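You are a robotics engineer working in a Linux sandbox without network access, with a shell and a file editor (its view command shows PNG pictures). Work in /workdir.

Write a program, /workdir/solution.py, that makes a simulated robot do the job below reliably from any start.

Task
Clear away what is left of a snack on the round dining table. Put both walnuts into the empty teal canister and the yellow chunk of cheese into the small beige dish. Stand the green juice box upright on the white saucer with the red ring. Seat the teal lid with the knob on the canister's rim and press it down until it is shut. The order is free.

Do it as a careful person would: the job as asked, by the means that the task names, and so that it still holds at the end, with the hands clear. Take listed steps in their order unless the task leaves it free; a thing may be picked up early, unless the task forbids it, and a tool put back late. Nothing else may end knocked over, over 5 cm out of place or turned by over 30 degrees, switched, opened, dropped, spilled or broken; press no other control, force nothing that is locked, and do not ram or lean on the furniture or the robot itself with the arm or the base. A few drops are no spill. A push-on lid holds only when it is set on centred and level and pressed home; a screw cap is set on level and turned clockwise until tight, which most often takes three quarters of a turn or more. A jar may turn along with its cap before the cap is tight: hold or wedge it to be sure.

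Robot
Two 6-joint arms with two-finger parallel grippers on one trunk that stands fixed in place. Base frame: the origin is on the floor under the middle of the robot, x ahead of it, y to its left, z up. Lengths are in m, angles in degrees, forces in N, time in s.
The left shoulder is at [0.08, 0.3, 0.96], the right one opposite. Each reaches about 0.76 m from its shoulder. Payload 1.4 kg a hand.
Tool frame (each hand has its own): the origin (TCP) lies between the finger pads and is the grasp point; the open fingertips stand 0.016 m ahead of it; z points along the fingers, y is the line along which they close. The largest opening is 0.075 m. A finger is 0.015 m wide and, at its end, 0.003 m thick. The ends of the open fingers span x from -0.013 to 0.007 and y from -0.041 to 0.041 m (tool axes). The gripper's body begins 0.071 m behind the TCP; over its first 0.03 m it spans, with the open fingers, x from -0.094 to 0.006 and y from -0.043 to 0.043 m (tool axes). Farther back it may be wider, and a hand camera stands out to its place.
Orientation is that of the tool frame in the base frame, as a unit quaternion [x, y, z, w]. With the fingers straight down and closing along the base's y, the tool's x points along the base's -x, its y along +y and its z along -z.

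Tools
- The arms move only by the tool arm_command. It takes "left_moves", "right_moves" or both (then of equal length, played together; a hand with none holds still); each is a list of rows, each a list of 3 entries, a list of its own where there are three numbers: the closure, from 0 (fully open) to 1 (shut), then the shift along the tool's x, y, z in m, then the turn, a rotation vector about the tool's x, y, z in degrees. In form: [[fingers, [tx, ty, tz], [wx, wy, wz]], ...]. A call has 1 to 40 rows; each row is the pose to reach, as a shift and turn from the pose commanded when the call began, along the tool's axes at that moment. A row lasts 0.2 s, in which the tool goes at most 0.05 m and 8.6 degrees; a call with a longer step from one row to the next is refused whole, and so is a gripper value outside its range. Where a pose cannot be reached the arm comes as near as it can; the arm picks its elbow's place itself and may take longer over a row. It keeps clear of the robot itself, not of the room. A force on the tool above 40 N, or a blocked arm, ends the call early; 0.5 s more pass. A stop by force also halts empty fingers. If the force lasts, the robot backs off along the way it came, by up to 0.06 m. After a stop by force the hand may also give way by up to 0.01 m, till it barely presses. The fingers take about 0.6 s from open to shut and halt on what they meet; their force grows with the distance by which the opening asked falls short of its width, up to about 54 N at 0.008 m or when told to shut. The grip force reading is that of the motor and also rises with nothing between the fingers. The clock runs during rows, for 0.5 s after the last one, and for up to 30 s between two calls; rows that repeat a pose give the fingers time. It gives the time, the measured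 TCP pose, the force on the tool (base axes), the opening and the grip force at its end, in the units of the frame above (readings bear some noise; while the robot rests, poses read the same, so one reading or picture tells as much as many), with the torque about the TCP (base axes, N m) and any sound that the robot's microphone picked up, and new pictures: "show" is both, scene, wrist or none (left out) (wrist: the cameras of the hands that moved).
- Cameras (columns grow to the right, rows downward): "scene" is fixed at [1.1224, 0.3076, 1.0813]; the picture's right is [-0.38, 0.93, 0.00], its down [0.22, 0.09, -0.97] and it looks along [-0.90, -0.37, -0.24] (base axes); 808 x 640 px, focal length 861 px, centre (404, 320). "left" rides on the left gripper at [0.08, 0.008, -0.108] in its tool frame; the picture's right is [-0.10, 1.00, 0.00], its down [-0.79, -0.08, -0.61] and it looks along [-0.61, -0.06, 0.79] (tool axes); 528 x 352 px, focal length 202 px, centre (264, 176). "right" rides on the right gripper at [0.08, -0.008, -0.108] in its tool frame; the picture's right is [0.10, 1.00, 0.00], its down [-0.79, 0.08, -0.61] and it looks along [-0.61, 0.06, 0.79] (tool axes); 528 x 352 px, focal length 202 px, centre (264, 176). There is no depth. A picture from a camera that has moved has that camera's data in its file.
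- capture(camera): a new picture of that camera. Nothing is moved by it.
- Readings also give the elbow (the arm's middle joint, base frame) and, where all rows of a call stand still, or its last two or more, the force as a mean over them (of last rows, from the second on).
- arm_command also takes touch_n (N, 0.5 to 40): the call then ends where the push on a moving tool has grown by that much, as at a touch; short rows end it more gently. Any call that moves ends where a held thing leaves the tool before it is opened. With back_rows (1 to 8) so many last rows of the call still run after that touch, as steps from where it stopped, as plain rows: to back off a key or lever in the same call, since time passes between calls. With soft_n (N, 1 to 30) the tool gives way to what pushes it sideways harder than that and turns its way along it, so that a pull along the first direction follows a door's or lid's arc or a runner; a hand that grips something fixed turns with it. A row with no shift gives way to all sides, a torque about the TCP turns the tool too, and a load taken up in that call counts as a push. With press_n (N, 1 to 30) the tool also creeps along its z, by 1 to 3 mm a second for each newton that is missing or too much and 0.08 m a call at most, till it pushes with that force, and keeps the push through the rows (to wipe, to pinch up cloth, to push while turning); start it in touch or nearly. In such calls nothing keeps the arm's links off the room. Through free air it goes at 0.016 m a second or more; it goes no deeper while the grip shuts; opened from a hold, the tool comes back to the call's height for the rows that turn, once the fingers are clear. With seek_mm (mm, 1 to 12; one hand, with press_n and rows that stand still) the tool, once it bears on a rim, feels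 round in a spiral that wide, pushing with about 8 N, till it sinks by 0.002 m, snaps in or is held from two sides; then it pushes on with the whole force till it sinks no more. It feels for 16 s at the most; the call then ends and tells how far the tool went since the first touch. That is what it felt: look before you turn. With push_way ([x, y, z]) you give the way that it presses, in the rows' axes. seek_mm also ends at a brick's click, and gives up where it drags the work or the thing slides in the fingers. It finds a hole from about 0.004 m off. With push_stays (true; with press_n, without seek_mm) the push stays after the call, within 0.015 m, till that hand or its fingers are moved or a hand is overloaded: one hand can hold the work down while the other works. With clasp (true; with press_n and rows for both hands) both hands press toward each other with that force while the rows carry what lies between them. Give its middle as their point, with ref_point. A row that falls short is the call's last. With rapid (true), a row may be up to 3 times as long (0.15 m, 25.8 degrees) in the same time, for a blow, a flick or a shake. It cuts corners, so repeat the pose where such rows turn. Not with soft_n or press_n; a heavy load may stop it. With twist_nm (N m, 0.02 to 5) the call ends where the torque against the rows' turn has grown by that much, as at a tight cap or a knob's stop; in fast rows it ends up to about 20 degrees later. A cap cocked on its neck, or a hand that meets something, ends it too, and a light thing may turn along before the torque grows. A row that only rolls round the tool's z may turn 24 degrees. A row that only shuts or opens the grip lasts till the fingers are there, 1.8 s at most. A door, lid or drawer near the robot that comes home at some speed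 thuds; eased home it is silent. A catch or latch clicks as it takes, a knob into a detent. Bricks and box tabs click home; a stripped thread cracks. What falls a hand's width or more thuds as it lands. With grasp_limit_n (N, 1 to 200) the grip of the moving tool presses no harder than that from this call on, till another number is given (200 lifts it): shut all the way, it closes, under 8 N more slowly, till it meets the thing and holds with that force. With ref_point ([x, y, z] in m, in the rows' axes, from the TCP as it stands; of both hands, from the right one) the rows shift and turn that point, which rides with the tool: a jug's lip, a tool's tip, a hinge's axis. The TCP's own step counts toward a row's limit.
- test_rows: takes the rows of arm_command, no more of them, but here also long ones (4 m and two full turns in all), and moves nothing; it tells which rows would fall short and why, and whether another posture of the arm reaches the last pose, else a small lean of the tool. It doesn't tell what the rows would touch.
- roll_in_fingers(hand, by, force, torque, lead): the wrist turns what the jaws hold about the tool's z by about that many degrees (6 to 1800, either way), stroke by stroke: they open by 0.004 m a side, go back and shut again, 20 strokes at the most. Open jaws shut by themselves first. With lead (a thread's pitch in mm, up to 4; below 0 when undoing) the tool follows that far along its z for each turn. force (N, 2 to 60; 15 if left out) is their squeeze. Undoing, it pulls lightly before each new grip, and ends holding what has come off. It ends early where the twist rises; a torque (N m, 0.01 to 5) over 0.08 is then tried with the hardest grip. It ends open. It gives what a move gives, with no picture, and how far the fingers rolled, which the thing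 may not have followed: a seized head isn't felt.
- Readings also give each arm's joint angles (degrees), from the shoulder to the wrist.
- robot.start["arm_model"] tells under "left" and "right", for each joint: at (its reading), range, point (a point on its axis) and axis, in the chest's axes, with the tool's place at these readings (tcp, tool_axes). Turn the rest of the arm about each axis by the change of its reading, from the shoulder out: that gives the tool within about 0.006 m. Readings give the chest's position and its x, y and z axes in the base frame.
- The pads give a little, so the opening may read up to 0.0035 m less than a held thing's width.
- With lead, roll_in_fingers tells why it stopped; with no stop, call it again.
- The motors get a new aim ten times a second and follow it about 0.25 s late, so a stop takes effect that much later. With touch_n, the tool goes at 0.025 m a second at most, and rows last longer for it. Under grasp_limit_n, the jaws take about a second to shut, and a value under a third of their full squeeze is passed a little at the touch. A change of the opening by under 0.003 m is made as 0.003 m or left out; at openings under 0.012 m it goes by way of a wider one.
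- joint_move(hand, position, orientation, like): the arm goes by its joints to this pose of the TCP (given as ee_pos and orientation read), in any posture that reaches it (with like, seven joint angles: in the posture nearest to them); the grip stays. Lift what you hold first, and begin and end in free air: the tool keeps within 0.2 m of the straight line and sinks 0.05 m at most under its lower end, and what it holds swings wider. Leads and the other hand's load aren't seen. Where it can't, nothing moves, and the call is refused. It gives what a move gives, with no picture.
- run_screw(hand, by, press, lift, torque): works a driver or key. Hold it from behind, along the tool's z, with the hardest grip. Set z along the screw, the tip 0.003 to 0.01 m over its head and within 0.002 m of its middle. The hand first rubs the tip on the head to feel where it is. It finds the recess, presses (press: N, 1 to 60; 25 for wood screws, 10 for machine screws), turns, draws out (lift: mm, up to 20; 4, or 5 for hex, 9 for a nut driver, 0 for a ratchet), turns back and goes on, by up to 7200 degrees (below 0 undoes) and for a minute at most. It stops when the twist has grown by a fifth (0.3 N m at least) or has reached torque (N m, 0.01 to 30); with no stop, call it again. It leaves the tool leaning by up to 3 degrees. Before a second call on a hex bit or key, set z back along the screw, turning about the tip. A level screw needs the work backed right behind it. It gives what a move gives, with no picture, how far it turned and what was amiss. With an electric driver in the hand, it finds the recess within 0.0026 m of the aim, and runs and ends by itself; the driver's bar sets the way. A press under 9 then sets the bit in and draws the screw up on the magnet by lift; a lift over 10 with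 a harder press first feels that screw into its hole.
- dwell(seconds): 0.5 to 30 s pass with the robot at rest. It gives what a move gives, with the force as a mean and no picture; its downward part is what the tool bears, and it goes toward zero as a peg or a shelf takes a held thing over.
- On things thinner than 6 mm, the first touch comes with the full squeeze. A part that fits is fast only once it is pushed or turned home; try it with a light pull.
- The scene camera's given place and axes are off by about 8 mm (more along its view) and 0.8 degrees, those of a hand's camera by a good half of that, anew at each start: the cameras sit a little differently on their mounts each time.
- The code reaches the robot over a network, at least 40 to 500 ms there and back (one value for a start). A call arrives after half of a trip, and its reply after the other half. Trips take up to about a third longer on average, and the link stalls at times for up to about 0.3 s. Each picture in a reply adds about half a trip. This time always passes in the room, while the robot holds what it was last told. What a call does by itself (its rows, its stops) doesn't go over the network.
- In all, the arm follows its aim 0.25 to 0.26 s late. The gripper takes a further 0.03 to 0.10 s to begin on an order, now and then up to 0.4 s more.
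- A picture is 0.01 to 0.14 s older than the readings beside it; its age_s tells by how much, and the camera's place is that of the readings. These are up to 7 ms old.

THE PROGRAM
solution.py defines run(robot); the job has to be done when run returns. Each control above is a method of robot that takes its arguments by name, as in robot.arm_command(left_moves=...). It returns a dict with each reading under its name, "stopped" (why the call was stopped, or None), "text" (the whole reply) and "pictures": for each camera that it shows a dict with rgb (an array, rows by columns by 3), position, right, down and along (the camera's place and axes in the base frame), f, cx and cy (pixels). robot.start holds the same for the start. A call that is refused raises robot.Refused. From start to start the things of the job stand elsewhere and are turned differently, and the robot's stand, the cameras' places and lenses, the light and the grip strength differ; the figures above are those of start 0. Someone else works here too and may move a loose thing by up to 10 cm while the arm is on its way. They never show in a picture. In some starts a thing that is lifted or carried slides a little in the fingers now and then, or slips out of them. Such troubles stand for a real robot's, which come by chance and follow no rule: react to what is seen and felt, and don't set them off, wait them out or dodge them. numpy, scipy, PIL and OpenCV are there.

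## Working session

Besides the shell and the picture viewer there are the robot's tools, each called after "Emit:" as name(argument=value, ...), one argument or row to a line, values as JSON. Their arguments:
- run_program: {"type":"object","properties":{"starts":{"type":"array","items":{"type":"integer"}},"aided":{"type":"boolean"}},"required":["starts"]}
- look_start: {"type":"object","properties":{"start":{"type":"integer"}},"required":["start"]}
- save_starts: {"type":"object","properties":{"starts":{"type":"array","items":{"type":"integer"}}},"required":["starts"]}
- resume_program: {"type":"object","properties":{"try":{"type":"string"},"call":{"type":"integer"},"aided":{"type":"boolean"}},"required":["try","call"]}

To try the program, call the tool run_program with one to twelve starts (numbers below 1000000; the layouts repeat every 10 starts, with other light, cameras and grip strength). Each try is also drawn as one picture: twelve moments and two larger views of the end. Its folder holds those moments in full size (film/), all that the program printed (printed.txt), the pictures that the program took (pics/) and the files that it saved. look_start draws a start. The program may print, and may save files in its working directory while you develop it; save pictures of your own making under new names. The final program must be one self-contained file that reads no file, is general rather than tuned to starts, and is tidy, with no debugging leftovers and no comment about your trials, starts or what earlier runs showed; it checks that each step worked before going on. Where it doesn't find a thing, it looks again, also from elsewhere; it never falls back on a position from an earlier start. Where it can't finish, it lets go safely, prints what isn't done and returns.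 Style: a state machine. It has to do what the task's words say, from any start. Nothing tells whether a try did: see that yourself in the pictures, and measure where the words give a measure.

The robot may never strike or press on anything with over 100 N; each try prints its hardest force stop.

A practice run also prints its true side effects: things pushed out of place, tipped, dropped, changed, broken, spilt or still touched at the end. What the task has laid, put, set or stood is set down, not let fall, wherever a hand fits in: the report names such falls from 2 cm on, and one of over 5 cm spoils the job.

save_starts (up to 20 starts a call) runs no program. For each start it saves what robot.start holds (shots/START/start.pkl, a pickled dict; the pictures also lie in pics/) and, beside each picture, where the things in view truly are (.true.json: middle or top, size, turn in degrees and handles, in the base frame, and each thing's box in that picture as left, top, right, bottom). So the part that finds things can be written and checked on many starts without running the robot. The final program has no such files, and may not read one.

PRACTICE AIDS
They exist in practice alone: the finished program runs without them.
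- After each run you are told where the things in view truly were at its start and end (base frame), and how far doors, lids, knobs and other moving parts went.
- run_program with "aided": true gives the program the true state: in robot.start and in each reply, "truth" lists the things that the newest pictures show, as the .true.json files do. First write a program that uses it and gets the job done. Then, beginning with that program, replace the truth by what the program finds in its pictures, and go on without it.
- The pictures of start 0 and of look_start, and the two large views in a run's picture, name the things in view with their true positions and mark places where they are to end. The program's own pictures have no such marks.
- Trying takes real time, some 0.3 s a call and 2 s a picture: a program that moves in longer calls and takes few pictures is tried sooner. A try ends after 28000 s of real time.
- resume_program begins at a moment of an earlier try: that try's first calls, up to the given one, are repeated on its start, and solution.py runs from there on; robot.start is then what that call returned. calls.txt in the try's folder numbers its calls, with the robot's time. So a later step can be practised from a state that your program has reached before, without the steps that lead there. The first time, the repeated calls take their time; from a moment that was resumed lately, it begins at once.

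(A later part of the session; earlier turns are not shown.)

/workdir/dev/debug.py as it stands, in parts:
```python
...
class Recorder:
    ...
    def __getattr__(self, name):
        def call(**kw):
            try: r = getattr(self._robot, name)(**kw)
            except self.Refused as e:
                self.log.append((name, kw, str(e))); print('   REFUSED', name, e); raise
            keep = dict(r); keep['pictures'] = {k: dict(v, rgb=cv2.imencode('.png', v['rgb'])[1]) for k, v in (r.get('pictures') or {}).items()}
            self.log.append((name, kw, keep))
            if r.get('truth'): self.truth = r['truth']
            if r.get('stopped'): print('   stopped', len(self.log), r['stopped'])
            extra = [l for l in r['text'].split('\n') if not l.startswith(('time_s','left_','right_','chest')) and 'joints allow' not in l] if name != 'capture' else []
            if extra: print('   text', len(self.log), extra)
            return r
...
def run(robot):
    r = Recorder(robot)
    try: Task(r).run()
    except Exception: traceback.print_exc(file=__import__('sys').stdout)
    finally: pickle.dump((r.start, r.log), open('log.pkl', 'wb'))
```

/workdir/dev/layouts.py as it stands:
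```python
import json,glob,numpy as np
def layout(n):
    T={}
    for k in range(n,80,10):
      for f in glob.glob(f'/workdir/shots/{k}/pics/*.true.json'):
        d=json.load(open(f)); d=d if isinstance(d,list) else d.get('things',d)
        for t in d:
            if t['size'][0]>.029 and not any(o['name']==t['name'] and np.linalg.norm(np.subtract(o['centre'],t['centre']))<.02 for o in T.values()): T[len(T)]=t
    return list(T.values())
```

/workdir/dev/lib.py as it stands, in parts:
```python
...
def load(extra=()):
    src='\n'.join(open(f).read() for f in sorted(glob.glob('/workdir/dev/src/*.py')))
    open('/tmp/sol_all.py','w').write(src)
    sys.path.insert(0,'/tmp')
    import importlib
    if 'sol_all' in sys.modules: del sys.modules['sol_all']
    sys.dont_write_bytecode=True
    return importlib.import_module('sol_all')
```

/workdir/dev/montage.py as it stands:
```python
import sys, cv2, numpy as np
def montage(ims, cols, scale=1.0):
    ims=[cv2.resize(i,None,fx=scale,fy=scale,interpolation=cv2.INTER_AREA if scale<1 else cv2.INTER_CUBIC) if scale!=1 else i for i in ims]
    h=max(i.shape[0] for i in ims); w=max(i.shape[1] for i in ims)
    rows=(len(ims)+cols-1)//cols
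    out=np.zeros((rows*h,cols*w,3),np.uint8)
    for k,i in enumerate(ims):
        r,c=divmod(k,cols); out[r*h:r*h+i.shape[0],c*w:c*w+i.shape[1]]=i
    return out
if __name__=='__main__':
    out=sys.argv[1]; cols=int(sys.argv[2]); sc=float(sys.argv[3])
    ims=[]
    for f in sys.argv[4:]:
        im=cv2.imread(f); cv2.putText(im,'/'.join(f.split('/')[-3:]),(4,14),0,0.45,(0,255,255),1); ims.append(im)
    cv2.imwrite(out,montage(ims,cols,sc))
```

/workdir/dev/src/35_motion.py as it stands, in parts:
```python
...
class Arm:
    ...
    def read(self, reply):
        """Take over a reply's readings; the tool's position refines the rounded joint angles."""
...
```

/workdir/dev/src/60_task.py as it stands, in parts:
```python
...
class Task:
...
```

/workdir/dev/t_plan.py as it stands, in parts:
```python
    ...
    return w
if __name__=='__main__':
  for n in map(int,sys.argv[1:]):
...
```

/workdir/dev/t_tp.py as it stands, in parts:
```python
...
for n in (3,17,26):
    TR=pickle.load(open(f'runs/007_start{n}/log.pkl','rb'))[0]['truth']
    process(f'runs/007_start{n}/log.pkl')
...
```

```bash
cd /workdir; ls runs/009_start8 | head -30; ls runs/009_start8 | wc -l; cat runs/009_start8/printed.txt | cut -c1-220 | grep -v "follow" | head -150
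```

```text
calls.txt
film
film.png
log.pkl
o000.jpg
o001.jpg
o002.jpg
o003.jpg
o004.jpg
o005.jpg
o006.jpg
o007.jpg
o008.jpg
o009.jpg
o010.jpg
o011.jpg
o012.jpg
o013.jpg
o014.jpg
o015.jpg
o016.jpg
o017.jpg
o018.jpg
o019.jpg
o020.jpg
o021.jpg
o022.jpg
o023.jpg
o024.jpg
o025.jpg
58
== calibrate (call 0)
   lid(7.1,-6.7) canister(5.3,-5.2) saucer(2.7,-5.5) dish(0.9,-5.6) walnut(3.0,-3.2,-1°) juice box(1.6,-6.6,-1°) doily(-5.3,-8.5) cheese(-0.3,-7.2,-1°) walnut(4.6,-5.9,-6°)
== choose (call 45)
   juice box [ 46.6 -22.8] right yaw -7 tilt 18 cost 1.76 5.7s
== approach (call 45)
   o014 right wob [ 0.1 -0.8  0. ] juice box(2.0,-6.5,-1°) saucer(2.9,-5.5) walnut(5.0,-5.4,-6°) doily(-4.9,-8.3)
== grasp (call 49)
   o015 right wob [-0.1 -0.5 -0.5] juice box(2.4,-6.5,-1°) cheese(0.2,-7.3,-1°) walnut(5.2,-4.9,-5°)
   held fit d [-0.8 -0.2  7.1] [-0.   4.7 -0.2] lean 5.2 z 23.3 gap 35.8 juice box(9.7,-7.7,-1°) [([0.769, 0.887], 0)]
   o016 right wob [ 0.4  0.2 -0.4] cheese(0.3,-7.4,-1°) walnut(5.5,-4.7,-2°) doily(-170.4,290.4)
== carry (call 59)
   held same d [0. 0. 0.] [0. 0. 0.] lean 0.2 z 41.8 gap 35.8 juice box(10.0,1.0,-0°) [([0.785, 0.907], 5)]
   o017 right wob [ 0.7 -0.4 -0.6] canister(5.7,-4.7) saucer(3.5,-5.3) walnut(3.5,-2.9,-3°) doily(-3.8,-8.0)
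== set_down (call 62)
   held same d [0. 0. 0.] [0. 0. 0.] lean 0.0 z 31.5 gap 35.8 juice box(11.7,0.5,-0°) [([0.776, 0.897], 5)]
   o018 right wob [ 0.3  0.2 -0.5] canister(5.6,-4.5) saucer(3.6,-5.2) walnut(3.5,-2.7,-4°) doily(-3.4,-7.7) doily(-165.7,289.2)
== check (call 68)
   o019 right wob [ 0.  -0.3 -1.1] canister(4.2,-4.9) juice box(8.0,-2.0,-1°) saucer(2.2,-5.6) walnut(2.1,-3.1,-4°) walnut(4.1,-4.6,-1°) doily(-4.7,-8.2)
== choose (call 70)
   cheese [ 39.1 -34.1] right yaw -33 tilt 10 cost 2.07 4.5s
== approach (call 70)
   o020 right wob [-0.2  1.3  0.1] cheese(-0.6,-7.9,-1°) doily(-5.0,-8.2)
== grasp (call 74)
   o021 right wob [-0.2  1.   0.1] cheese(-0.8,-8.0,-1°) doily(-5.2,-8.2)
   held same d [0. 0. 0.] [0. 0. 0.] lean 0.3 z 28.6 gap 30.0 cheese(-0.3,-8.6,-1°) [([0.768, 0.809], 0)]
   o022 right wob [-0.1  0.  -0.4] doily(-5.2,-8.1)
== carry (call 81)
   held same d [0. 0. 0.] [0. 0. 0.] lean 0.1 z 51.0 gap 30.0 cheese(1.2,-3.8,-1°) [([0.79, 0.831], 0)]
   o023 right wob [-0.2 -1.1 -0.2] canister(3.8,-4.8) saucer(1.8,-5.6) walnut(1.6,-2.9,-5°) dish(0.5,-5.8)
== set_down (call 84)
   held same d [0. 0. 0.] [0. 0. 0.] lean 0.5 z 44.1 gap 30.0 cheese(0.7,-4.4,-1°) [([0.784, 0.824], 0)]
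   o024 right wob [-0.  -0.8 -0.1] canister(3.6,-4.6) saucer(1.8,-5.5) walnut(1.5,-2.6,-5°) dish(0.7,-5.6)
== check (call 90)
   o025 right wob [ 0.   0.3 -0.9] canister(3.6,-4.5) saucer(1.8,-5.4) cheese(0.8,-4.5,-2°) walnut(1.5,-2.4,-5°)
== choose (call 92)
   walnut [33.1  4.5] left yaw 31 tilt 10 cost 2.25 3.7s
== approach (call 92)
   o026 left wob [-0.3 -0.1  0.5] saucer(1.8,-5.4) walnut(1.6,-2.7,-5°)
== grasp (call 98)
   o027 left wob [0.2 0.6 0.2] juice box(230.0,-66.3,47°) saucer(1.8,-5.4) walnut(1.6,-2.8,-4°)
   held same d [0. 0. 0.] [0. 0. 0.] lean 1.0 z 29.0 gap 30.4 walnut(1.9,-3.8,-6°) [([0.768, 0.798], 1), ([0.74, 0.768], 0)]
   o028 left wob [0.4 0.1 0.1] saucer(1.7,-5.4)
== carry (call 108)
   held same d [0. 0. 0.] [0. 0. 0.] lean 15.0 z 157.1 gap 30.4 walnut(3.2,-4.3,-6°) [([0.892, 0.931], 15), ([0.74, 0.768], 0)]
   o029 left wob [ 0.  -0.1 -0.4] canister(3.4,-4.7) lid(4.9,-5.9) saucer(1.7,-5.2) doily@0.683,-0.252
== set_down (call 111)
   held same d [0. 0. 0.] [0. 0. 0.] lean 14.4 z 149.0 gap 30.4 walnut(3.8,-3.8,-5°) [([0.884, 0.923], 14), ([0.74, 0.768], 0)]
   o030 left wob [-0.2 -0.4 -0.3] canister(3.7,-5.1) lid(5.3,-6.5) saucer(1.7,-5.4) doily@0.683,-0.253
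   text 117 ['heard: thud']
== check (call 118)
   o031 left wob [-0.2 -0.1 -0.4] canister(3.9,-5.6) lid(5.6,-7.1) saucer(1.7,-5.6) doily@0.682,-0.254
== choose (call 120)
   walnut [33.1  4.4] left yaw 31 tilt 10 cost 2.25 6.7s
== survey (call 120)
   o032 left wob [0.3 0.5 0.1] juice box(3.6,-4.1,0°) lid(6.9,-6.2) cheese(2.1,-3.6,-2°) cheese(6.5,-41.0,7°)
== choose (call 125)
   walnut [33.2  4.5] left yaw 31 tilt 10 cost 2.25 6.9s
== survey (call 125)
   o033 left wob [ 0.5  0.  -0.6] canister(5.2,-4.6) lid(6.8,-6.1)
== choose (call 129)
   walnut [33.2  4.5] left yaw 31 tilt 10 cost 2.25 6.7s
== survey (call 129)
   o034 left wob [ 0.3 -0.1 -0.5] canister(5.0,-4.4) lid(6.5,-5.9)
== choose (call 132)
   walnut [33.2  4.5] left yaw 31 tilt 10 cost 2.25 7.3s
== survey (call 132)
   o035 left wob [ 0.1 -0.9 -0.4] canister(4.9,-4.4) lid(6.3,-5.8)
== choose (call 136)
   walnut [33.2  4.5] left yaw 31 tilt 10 cost 2.25 7.3s
== survey (call 136)
   o036 left wob [ 0.2 -1.1 -0.5] canister(4.7,-4.3) lid(6.1,-5.8)
== choose (call 140)
   walnut [33.2  4.5] left yaw 31 tilt 10 cost 2.25 7.4s
== survey (call 140)
   o037 left wob [ 0.4 -0.  -0.4] canister(4.5,-4.1) lid(5.8,-5.5)
== choose (call 144)
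   lid [59.9 24. ] left yaw -15 tilt 25 cost 1.81 8.9s
== approach (call 144)
   o038 left wob [-0.2  2.  -0.5] lid(6.4,-5.7) walnut(3.9,-4.4,3°)
== grasp (call 148)
   o039 left wob [-0.1  1.5 -0.2] lid(6.7,-6.0) walnut(3.8,-4.9,5°)
   held same d [0. 0. 0.] [0. 0. 0.] lean 0.5 z 25.4 gap 20.2 lid(7.4,-8.0) [([0.765, 0.81], 1)]
   o040 left wob [-0.2  1.4 -0.6] walnut(3.9,-5.3,5°) doily@0.684,-0.252
== carry (call 156)
   held same d [0. 0. 0.] [0. 0. 0.] lean 0.1 z 155.0 gap 20.2 lid(5.5,-4.8) [([0.895, 0.939], 0)]
   o041 left wob [ 0.5 -0.1  0.2] juice box(2.8,-4.8,-1°) saucer(3.3,-3.7) doily@0.684,-0.251
   held same d [0. 0. 0.] [0. 0. 0.] lean 0.4 z 153.7 gap 20.4 lid(7.7,-2.5) [([0.893, 0.938], 1)]
   o042 left wob [-0.8 -0.6  0.1] juice box(2.8,-4.9,-1°) saucer(3.3,-3.6) doily@0.684,-0.251
   held same d [0. 0. 0.] [0. 0. 0.] lean 0.3 z 135.5 gap 20.4 lid(6.6,-2.3) [([0.875, 0.919], 0)]
   o043 left wob [-0.1  0.5 -0.5] juice box(2.9,-5.1,-1°) doily@0.684,-0.251
   held same d [0. 0. 0.] [0. 0. 0.] lean 0.2 z 135.0 gap 20.4 lid(6.5,-3.3) [([0.875, 0.919], 0)]
   o044 left wob [ 0.4 -0.8 -0. ] juice box(2.9,-5.2,-0°) cheese(2.0,-2.4,-2°) cheese(3.8,-34.3,16°) doily@0.684,-0.251
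   held same d [0. 0. 0.] [0. 0. 0.] lean 0.0 z 153.5 gap 20.2 lid(8.2,-2.8) [([0.893, 0.937], 0)]
   o045 left wob [-0.2  0.2  0.1] juice box(2.8,-5.3,-0°) saucer(3.2,-3.8) cheese(1.6,-2.4,-1°) cheese(6.1,-28.3,19°) doily@0.684,-0.251
CARRY: the canister is not where it was
== recover (call 171)
== carry (call 172)
CARRY: no way to the destination
== recover (call 172)
== carry (call 173)
   stopped 175 stopped in row 23 (left hand): the held thing left the tool; the commanded pose is now the measured one
   text 175 ['stopped in row 23 (left hand): the held thing left the tool; the commanded pose is now the measured one']
CARRY: stopped in row 23 (left hand): the held thing left the tool; the commanded pose is now the measured one
== recover (call 175)
   o046 left wob [-0.   0.2  0.1] doily@0.684,-0.251
   o047 left wob [-0.1  0.3  0.1] walnut(4.0,-4.9,-11°) doily@0.684,-0.251
   o048 left wob [-0.3  0.8  0.5] walnut(4.1,-5.1,-12°)
   o049 left wob [-0.   0.1  0.5] juice box(2.8,-5.2,-0°) cheese(1.7,-2.6,-1°)
   o050 left wob [0.5 0.4 0.9] juice box(2.7,-5.2,-0°) saucer(3.2,-3.8) doily@0.684,-0.251
== choose (call 192)
   lid [60.  24.1] left yaw -15 tilt 25 cost 1.81 0.0s
== finish (call 192)
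Not done: the walnut
Not done: the lid
```

```bash
cd /workdir; python dev/montage.py /tmp/m.png 2 0.6 runs/009_start8/o0{29,31,38,41}.jpg; python - <<'E'
import sys; sys.path.insert(0,'dev')
from layouts import layout
for t in layout(8): print(t) if not isinstance(layout(8),dict) else print(t, layout(8)[t])
E
```

```text
{'name': 'walnut', 'centre': [0.329, 0.047, 0.755], 'size': [0.039, 0.032, 0.029], 'yaw': 36.0, 'tilt': 0, 'foot_top_z': [0.74, 0.769], 'box': [436, 381, 460, 403]}
{'name': 'canister', 'centre': [0.466, 0.162, 0.807], 'size': [0.106, 0.106, 0.135], 'yaw': -149.0, 'tilt': 0, 'foot_top_z': [0.74, 0.875], 'box': [500, 336, 589, 467]}
{'name': 'walnut', 'centre': [0.598, 0.062, 0.754], 'size': [0.038, 0.031, 0.028], 'yaw': 138.0, 'tilt': 0, 'foot_top_z': [0.74, 0.768], 'box': [458, 480, 487, 506]}
{'name': 'cheese chunk', 'centre': [0.391, -0.333, 0.76], 'size': [0.034, 0.03, 0.041], 'yaw': 148.0, 'tilt': 0, 'foot_top_z': [0.74, 0.781], 'box': [157, 393, 189, 429]}
{'name': 'nut dish', 'centre': [0.327, -0.204, 0.755], 'size': [0.072, 0.068, 0.031], 'yaw': 158.0, 'tilt': 0, 'foot_top_z': [0.74, 0.771], 'box': [260, 374, 298, 409]}
{'name': 'juice box', 'centre': [0.464, -0.221, 0.799], 'size': [0.048, 0.038, 0.118], 'yaw': -6.0, 'tilt': 0, 'foot_top_z': [0.74, 0.858], 'box': [224, 367, 264, 457]}
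{'name': 'saucer', 'centre': [0.409, -0.064, 0.749], 'size': [0.136, 0.136, 0.018], 'yaw': -23.0, 'tilt': 0, 'foot_top_z': [0.74, 0.758], 'box': [318, 397, 418, 443]}
{'name': 'lid', 'centre': [0.593, 0.246, 0.762], 'size': [0.112, 0.112, 0.044], 'yaw': -45.0, 'tilt': 0, 'foot_top_z': [0.74, 0.784], 'handles': [[0.593, 0.246, 0.779]], 'box': [581, 463, 679, 526]}
{'name': 'starched lace doily', 'centre': [0.688, -0.245, 0.741], 'size': [0.122, 0.122, 0.002], 'yaw': -53.0, 'tilt': 0, 'foot_top_z': [0.74, 0.742], 'box': [127, 517, 247, 590]}
{'name': 'crystal paperweight', 'centre': [0.701, -0.235, 0.782], 'size': [0.072, 0.072, 0.08], 'yaw': -52.0, 'tilt': 0, 'foot_top_z': [0.742, 0.822], 'box': [162, 487, 232, 579]}
```

View /tmp/m.png

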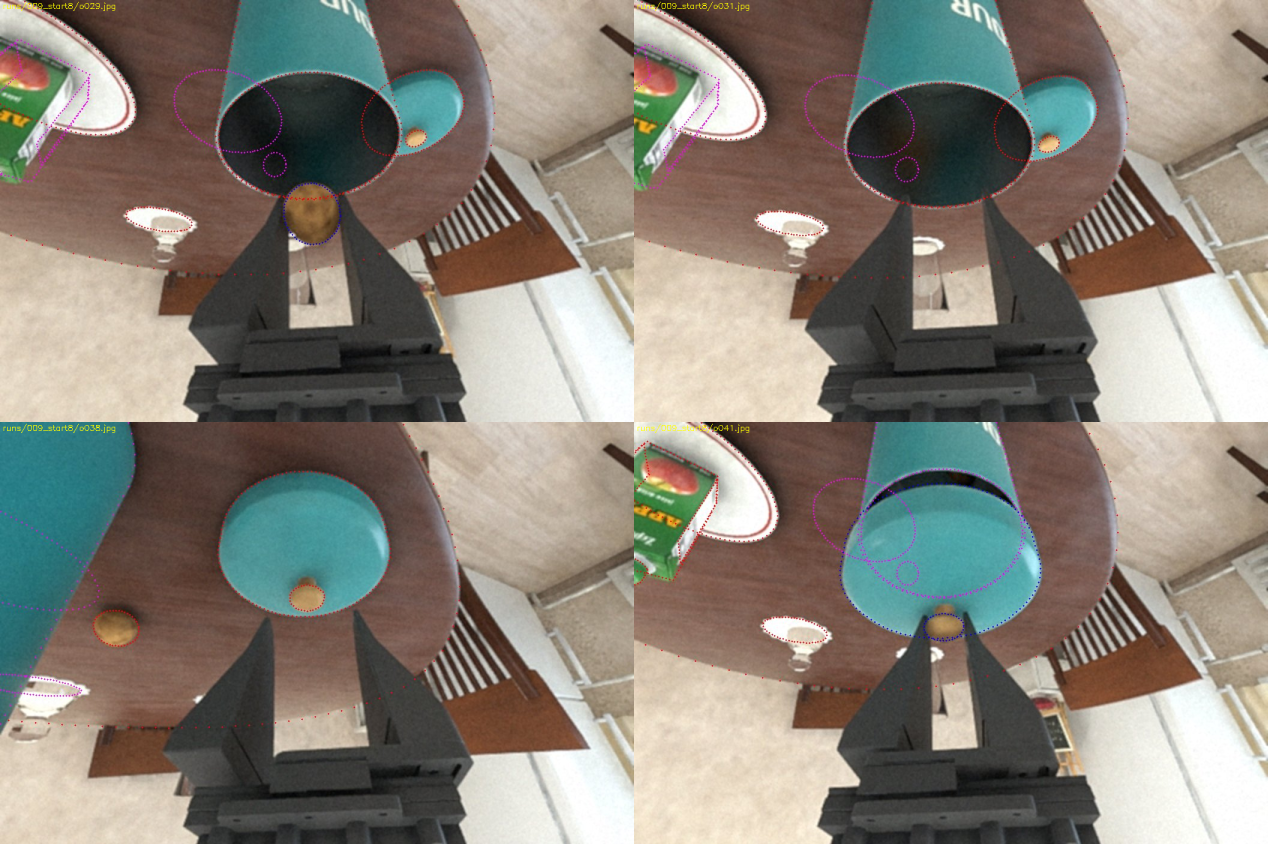

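```bash
cd /workdir; cat runs/009_start13/printed.txt | cut -c1-200 | grep -v "follow" | head -100
```

```text
== calibrate (call 0)
   lid(-7.3,6.1) saucer(-5.8,4.7) dish(-4.2,2.0) canister(-7.1,5.7) juice box(-1.9,3.4,1°) walnut(-6.6,4.3,-1°) walnut(-3.8,6.6,-14°) cheese(-0.7,1.5,0°) doily(-9.5,7.4) doily(223.6,190.0)
== choose (call 45)
   juice box [ 42.4 -20.3] right yaw 62 tilt 18 cost 1.85 4.8s
== approach (call 45)
   o014 right wob [ 0.3 -1.7  0.2] juice box(-1.5,3.9,1°) walnut(-6.8,4.6,-1°) dish(-3.9,2.1) doily(-9.0,8.2) doily(222.7,189.0)
== grasp (call 49)
   o015 right wob [ 0.2 -1.4 -0.5] juice box(-1.3,4.4,1°) dish(-3.9,2.3) doily(-8.9,8.5)
   held fit d [-0.1 -1.1  3.4] [0.7 5.4 0.8] lean 5.9 z 23.0 gap 36.0 juice box(2.4,10.6,-1°) [([0.768, 0.886], 0)]
   o016 right wob [-0.  -0.4 -0.2] dish(-3.9,2.3) doily(-8.7,8.4) doily(222.4,189.6)
== carry (call 56)
   held fit d [16.1  0.6  0. ] [-0.4 11.4 -0.6] lean 11.3 z 34.8 gap 35.6 juice box(-3.2,10.0,-0°) [([0.782, 0.903], 5)]
   o017 right wob [ 0.5  0.2 -0.1] saucer(-5.4,5.1) walnut(-6.5,4.8,-1°) walnut(-3.4,8.0,-20°) doily(221.9,190.2)
== set_down (call 59)
   held same d [0. 0. 0.] [0. 0. 0.] lean 0.4 z 29.7 gap 35.6 juice box(-0.3,10.9,-0°) [([0.774, 0.9], 16)]
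   o018 right wob [ 0.1  0.2 -0.3] canister(-7.0,6.3) saucer(-5.3,5.0) walnut(-6.4,4.9,-1°) walnut(-3.2,8.2,-21°) doily(221.7,190.6)
== check (call 66)
   o019 right wob [-1.1  0.9 -0.4] canister(-7.0,6.4) saucer(-5.2,5.2) walnut(-6.4,5.2,-0°) walnut(-3.1,8.5,-21°) doily(221.4,190.9)
   o020 right wob [0.3 0.4 0.2] saucer(-5.3,5.0) walnut(-6.4,5.0,-0°) walnut(-3.1,8.3,-22°) doily(-8.2,8.0) doily(221.1,189.7)
   o021 right wob [-0.5  0.5  0. ] saucer(-5.2,5.0) walnut(-6.2,5.1,-0°) walnut(-2.7,8.3,-22°) dish(-3.2,2.2)
   o022 right wob [0.2 0.2 0.1] canister(-6.7,6.3) saucer(-5.2,5.0) walnut(-6.1,5.2,0°) dish(-3.2,2.2)
   o023 right wob [-1.1 -0.2  0.8] saucer(-5.2,5.1) dish(-3.2,2.3) doily@0.680,-0.167 doily@0.910,0.014
== choose (call 80)
   cheese [ 41.6 -34.9] right yaw 77 tilt 10 cost 2.35 4.6s
== approach (call 80)
   o024 right wob [ 0.7  0.1 -0.3] cheese(0.7,2.0,0°) doily(-8.0,7.8)
== grasp (call 84)
   o025 right wob [ 0.2 -0.4 -0.7] cheese(1.0,2.4,1°) doily(-7.8,8.2)
   held fit d [-2.3  0.1 -2.4] [-0.4 -7.3  0.1] lean 7.4 z 28.8 gap 30.2 cheese(0.7,2.9,1°) [([0.767, 0.808], 1)]
   o026 right wob [0.1 0.4 0.2] doily(-7.8,8.1)
== carry (call 91)
   held same d [0. 0. 0.] [0. 0. 0.] lean 0.1 z 52.9 gap 30.2 cheese(-2.5,3.5,1°) [([0.79, 0.835], 7)]
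   o027 right wob [-0.9 -0.7  0.7] canister(-7.0,6.8) saucer(-5.4,5.5) walnut(-6.4,5.6,0°) dish(-3.1,2.7)
== set_down (call 94)
   held same d [0. 0. 0.] [0. 0. 0.] lean 0.6 z 44.2 gap 30.2 cheese(-2.7,2.6,1°) [([0.782, 0.826], 7)]
   o028 right wob [-0.7 -0.3  0.7] canister(-6.8,6.5) saucer(-5.5,5.2) walnut(-6.3,5.5,-0°) dish(-3.2,2.6)
== check (call 100)
   o029 right wob [-0.1  0.   0.1] canister(-6.4,6.6) saucer(-5.1,5.3) cheese(-3.4,2.5,2°) walnut(-6.0,5.7,-0°)
== choose (call 102)
   walnut [34.7 15.7] left yaw -96 tilt 0 cost 2.80 3.6s
== approach (call 102)
   o030 left wob [1.1 1.3 0.1] canister(-6.7,6.6) walnut(-6.2,5.8,-1°) doily@0.680,-0.167
== grasp (call 109)
   text 111 ['heard: thud, thud']
   o031 left wob [ 0.   0.6 -0.2] canister(-6.7,6.5) doily@0.680,-0.167
GRASP: the walnut has moved
== recover (call 112)
   o032 left wob [-0.2  0.7 -0.5] canister(-6.7,6.5) doily@0.680,-0.167
== choose (call 116)
   walnut [63.9  3.5] left yaw -42 tilt 39 cost 3.06 1.5s
== approach (call 116)
   o033 left wob [-0.   0.5  0.2] walnut(-2.3,7.7,-18°) doily(-8.1,7.0) doily(-11.3,10.8)
== grasp (call 121)
   o034 left wob [0.5 0.7 0. ] walnut(-2.2,7.6,-6°) doily(-8.3,6.9)
   held fit d [-6.7  1.2 -0.1] [  0.9 -14.9  -2.5] lean 15.0 z 29.1 gap 33.1 walnut(-0.5,5.9,-5°) [([-0.006, 0.037], 139), ([0.767, 0.795], 0)]
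   o035 left wob [ 0.   0.1 -0.4] doily(-8.4,7.0) doily(-12.2,10.5)
== carry (call 132)
   held same d [0. 0. 0.] [0. 0. 0.] lean 14.3 z 160.0 gap 32.8 walnut(-3.6,9.1,-4°) [([-0.006, 0.037], 139), ([0.893, 0.939], 29)]
   o036 left wob [ 0.3 -0.9  1.2] canister(-6.2,6.1) lid(-6.4,6.5) saucer(-6.1,4.3) doily@0.679,-0.168
== set_down (call 135)
   held same d [0. 0. 0.] [0. 0. 0.] lean 14.3 z 151.3 gap 32.8 walnut(-3.9,7.8,-4°) [([-0.006, 0.037], 139), ([0.884, 0.93], 29)]
   o037 left wob [0.2 0.1 0.8] canister(-6.1,5.8) lid(-6.2,6.1) saucer(-6.1,4.2) doily@0.679,-0.168
== check (call 141)
   o038 left wob [-0.  -0.  -0.1] canister(-6.4,5.9) lid(-6.6,6.4) saucer(-6.2,4.4) doily@0.679,-0.168
== choose (call 143)
   walnut [63.9  3.5] left yaw -42 tilt 39 cost 3.06 0.0s
== survey (call 143)
   o039 left wob [ 0.1 -0.1  0.1] canister(-6.5,5.8) lid(-6.7,6.3) cheese(-3.2,3.4,1°)
   o040 left wob [-0.2  0.4  0.4] canister(-6.4,5.9) lid(-6.7,6.5) saucer(-6.1,4.5) cheese(-3.3,3.0,1°) doily@0.679,-0.168
   o041 left wob [-1.  -0.3  0.3] canister(-6.3,5.8) lid(-6.5,6.3) saucer(-6.0,4.4) cheese(-3.4,3.1,1°)
   o042 left wob [-0.4 -0.3  0.1] canister(-6.0,5.6) saucer(-5.8,4.3) cheese(-3.5,3.0,1°)
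   o043 left wob [-0.8 -0.6  0.4] canister(-6.1,5.6) lid(-6.3,6.1) saucer(-5.8,4.3) cheese(-3.5,3.2,1°) doily@0.679,-0.168 doily@0.909,0.012
   o044 left wob [-0.5 -1.7  0.5] canister(-6.3,5.6) lid(-6.5,6.2) saucer(-5.8,4.4) cheese(-3.5,3.2,0°) doily@0.679,-0.168 doily@0.909,0.012
   o045 left wob [ 0.1 -0.5 -0.6] canister(-6.4,5.7) lid(-6.6,6.3) doily@0.679,-0.168 doily@0.909,0.012
   o046 right wob [-0.1  0.1  0.1] cheese(-3.4,3.1,0°) doily@0.679,-0.168
   o047 right wob [ 0.3  0.7 -0.6] canister(-6.5,5.6) cheese(-3.5,2.8,0°)
   o048 right wob [0.1 0.2 0.2] cheese(-3.5,2.8,1°) doily@0.679,-0.168
   o049 right wob [0.2 0.2 0.4] cheese(-3.5,2.8,1°) dish(-3.4,3.0) doily@0.679,-0.168
   o050 right wob [-0.9 -0.2  0.3] cheese(-3.5,2.8,1°) doily(-8.9,7.1)
   o051 right wob [-1.  -0.6 -0.8] canister(-6.4,5.6) saucer(-5.9,4.4) doily(-8.8,7.3) doily(221.2,186.7)
   o052 right wob [-0.2 -0.2 -0.4] doily(-8.7,7.5) doily(221.5,186.9)
== choose (call 188)
   walnut [63.9  3.5] left yaw -42 tilt 39 cost 3.06 0.0s
== survey (call 188)
   o053 left wob [-0.1  0.5 -0.7] canister(-6.5,5.6) lid(-6.7,6.2)
   o054 left wob [-0.6  0.7  0.1] canister(-6.5,5.6) saucer(-5.9,4.4) cheese(-3.4,2.8,1°)
   o055 left wob [-0.8 -0.3  0.6] canister(-6.4,5.4) lid(-6.5,6.0) saucer(-5.8,4.3) cheese(-3.4,2.8,1°)
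   o056 left wob [-1.  -1.   0.4] canister(-6.1,5.2) juice box(-20.9,16.4,4°) saucer(-5.7,4.1) cheese(-3.4,2.7,1°)
   o057 left wob [-0.4 -0.6  0.4] canister(-6.0,5.0) lid(-5.9,5.4) saucer(-5.6,4.0) cheese(-3.5,2.6,1°) doily@0.679,-0.168 doily@0.910,0.011
   o058 left wob [-0.7 -1.3  0.9] lid(-5.6,5.1) saucer(-5.5,3.8) cheese(-3.6,2.5,0°) doily@0.679,-0.169 doily@0.910,0.010
   o059 left wob [ 0.6  0.7 -0.5] canister(-5.7,4.7) lid(-5.5,5.1) doily@0.911,0.010
   o060 right wob [-0.1  0.7 -0.1] canister(-5.5,4.5) cheese(-3.7,2.3,0°) doily@0.679,-0.169
   o061 right wob [ 0.1  0.5 -0.2] canister(-5.6,4.6) cheese(-3.7,2.3,0°)
   o062 right wob [ 0.3 -0.2  0.4] cheese(-3.8,2.3,0°) dish(-3.7,2.6) doily@0.679,-0.169 doily@0.910,0.009
   o063 right wob [-1.4  0.5 -0.5] canister(-5.7,4.6) saucer(-5.6,3.7) cheese(-3.7,2.3,0°) doily@0.679,-0.169
   o064 right wob [-0.6  0.1  0. ] cheese(-3.7,2.3,0°) doily(-9.2,6.0) doily(222.7,184.2)
   o065 right wob [-0.3 -0.8 -0.4] canister(-5.7,4.7) saucer(-5.6,3.8) doily(-9.1,5.9) doily(222.7,184.4)
   o066 right wob [-0.2 -0.1 -0.2] doily(-9.1,5.9) doily(222.7,184.6)
== choose (call 234)
   walnut [64.   3.3] left yaw -42 tilt 39 cost 3.06 0.0s
```

```bash
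cd /workdir; python dev/montage.py /tmp/m.png 3 0.45 runs/009_start13/o0{16,17,18,19,30,31}.jpg; grep -n -A8 "grasp (call 109" runs/009_start13/printed.txt | cut -c1-200; grep -n -B6 "grasp (call 109" runs/009_start13/printed.txt | cut -c1-200; sed -n 105,114p runs/009_start13/calls.txt | cut -c1-200
```

```text
64:== grasp (call 109)
65-      follow 7 err [ 5.6 -4.5 -4.1] 2.2° F [0.1 0.5 1.9]
66-   text 111 ['heard: thud, thud']
67-   o031 left wob [ 0.   0.6 -0.2] canister(-6.7,6.5) doily@0.680,-0.167
68-GRASP: the walnut has moved
69-== recover (call 112)
70-   o032 left wob [-0.2  0.7 -0.5] canister(-6.7,6.5) doily@0.680,-0.167
71-== choose (call 116)
72-   walnut [63.9  3.5] left yaw -42 tilt 39 cost 3.06 1.5s
58-== choose (call 102)
59-   walnut [34.7 15.7] left yaw -96 tilt 0 cost 2.80 3.6s
60-== approach (call 102)
61-      follow 14 err [ 1.5  0.6 -0.8] 0.2° F [2.  1.4 0.9]
62-      follow 43 err [ 8.4 -9.9  8. ] 3.3° F [0.8 0.3 6. ]
63-   o030 left wob [1.1 1.3 0.1] canister(-6.7,6.6) walnut(-6.2,5.8,-1°) doily@0.680,-0.167
64:== grasp (call 109)
105 155.6 s arm_command
106 164.3 s arm_command
107 165.4 s arm_command
108 166.5 s dwell
109 166.5 s capture
110 169.0 s arm_command
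111 170.1 s dwell
112 170.1 s capture
113 171.4 s arm_command
114 172.3 s arm_command
```

View /tmp/m.png

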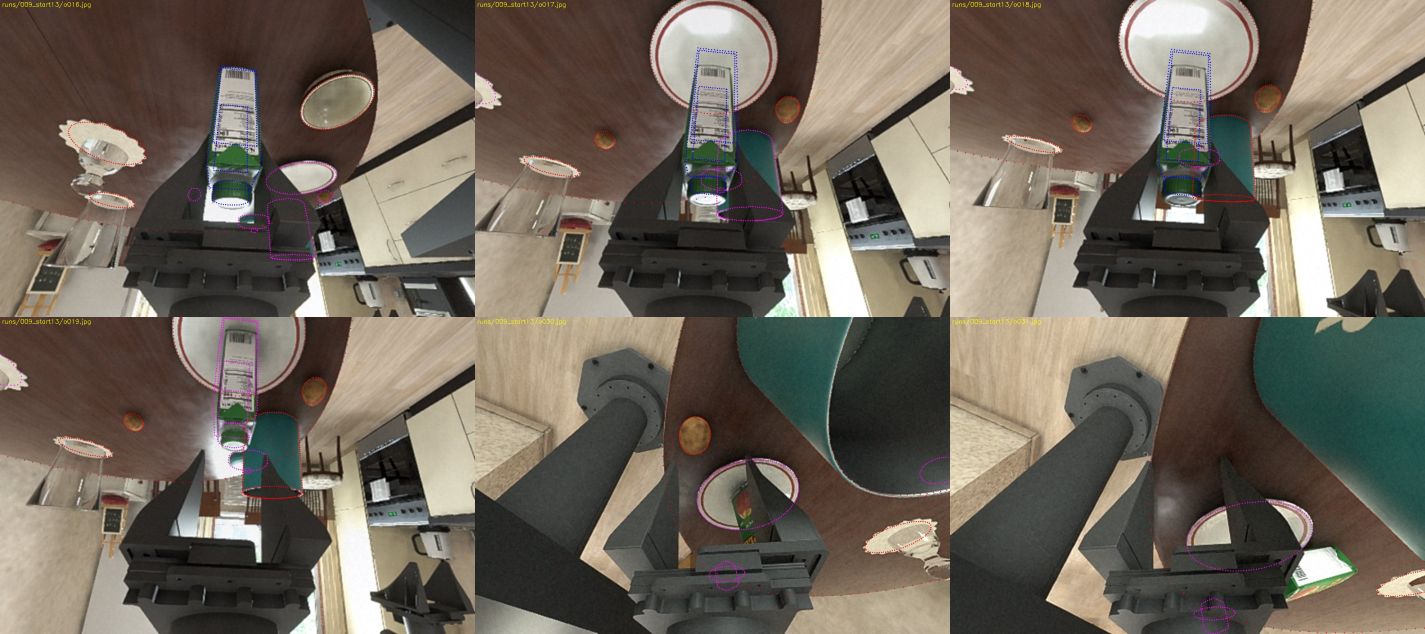

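```bash
cd /workdir
cat > dev/replay.py <<'E'
"""replay.py RUN [stop]: run the present source (with debug prints) against a recorded log; overlays go to /tmp/rp"""
import sys, os, pickle, glob, cv2, numpy as np
class Done(BaseException): pass
class Fake:
    class Refused(Exception): pass
    def __init__(self, path, stop=None):
        self.start, self.log = pickle.load(open(path+'/log.pkl','rb')); self.i=0; self.stop=stop
    def __getattr__(self, name):
        def call(**kw):
            while True:
                if self.i>=len(self.log) or self.stop and self.i>=self.stop: raise Done('end')
                n,k,r=self.log[self.i]
                if n==name: break
                if name in('dwell','capture'): self.i+=1; continue      # skip motions that we did not ask for
                if n in ('dwell','capture'):                               # extra motion: stay put
                    return dict(next(r for n,k,r in self.log[self.i::-1] if n!='capture' and isinstance(r,dict)),stopped=None,text='')
                break
            self.i+=1
            if isinstance(r,str): raise self.Refused(r)
            return dict(r,pictures={c:dict(v,rgb=cv2.imdecode(v['rgb'],1)) for c,v in r['pictures'].items()})
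        return call
def module(debug=True):
    src='\n'.join(open(f).read() for f in sorted(glob.glob('/workdir/dev/src/*.py')))+(open('/workdir/dev/debug.py').read() if debug else '')
    open('/tmp/sol_dbg.py','w').write(src); sys.path.insert(0,'/tmp'); sys.dont_write_bytecode=True
    import sol_dbg; return sol_dbg
def replay(path, stop=None, S=None):
    S=S or module(); path=os.path.abspath(path); os.makedirs('/tmp/rp',exist_ok=True); os.chdir('/tmp/rp')
    S._count[0]=0
    task=S.Task(S.Recorder(Fake(path,stop)))
    try: task.run()
    except Done: pass
    return S,task
if __name__=='__main__':
    S,task=replay(sys.argv[1], int(sys.argv[2]) if len(sys.argv)>2 else None)
    print([(b.kind.name,b.support,(b.pose[:2,3]*100).round(1).tolist()) for b in task.world.things])
E
time python dev/replay.py runs/009_start8 121 | grep -v follow | tail -5 | cut -c1-700
```

```text
   o031 left wob [-0.2 -0.1 -0.4] canister(3.9,-5.6) lid(5.6,-7.1) saucer(1.7,-5.6) doily@0.682,-0.254
== choose (call 120)
   walnut [33.1  4.4] left yaw 31 tilt 10 cost 2.25 6.9s
== survey (call 120)
[('lid', 8, [59.9, 23.9]), ('canister', 8, [47.0, 15.6]), ('saucer', 8, [41.1, -7.0]), ('dish', 8, [32.7, -20.9]), ('doily', 8, [68.2, -25.4]), ('walnut', 7, [60.2, 5.7]), ('doily', 2, [52.1, 4.4]), ('juice box', 6, [41.6, -6.8]), ('cheese', 6, [32.6, -20.9])]
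real	0m45.218s
user	0m49.660s
sys	0m0.277s
```

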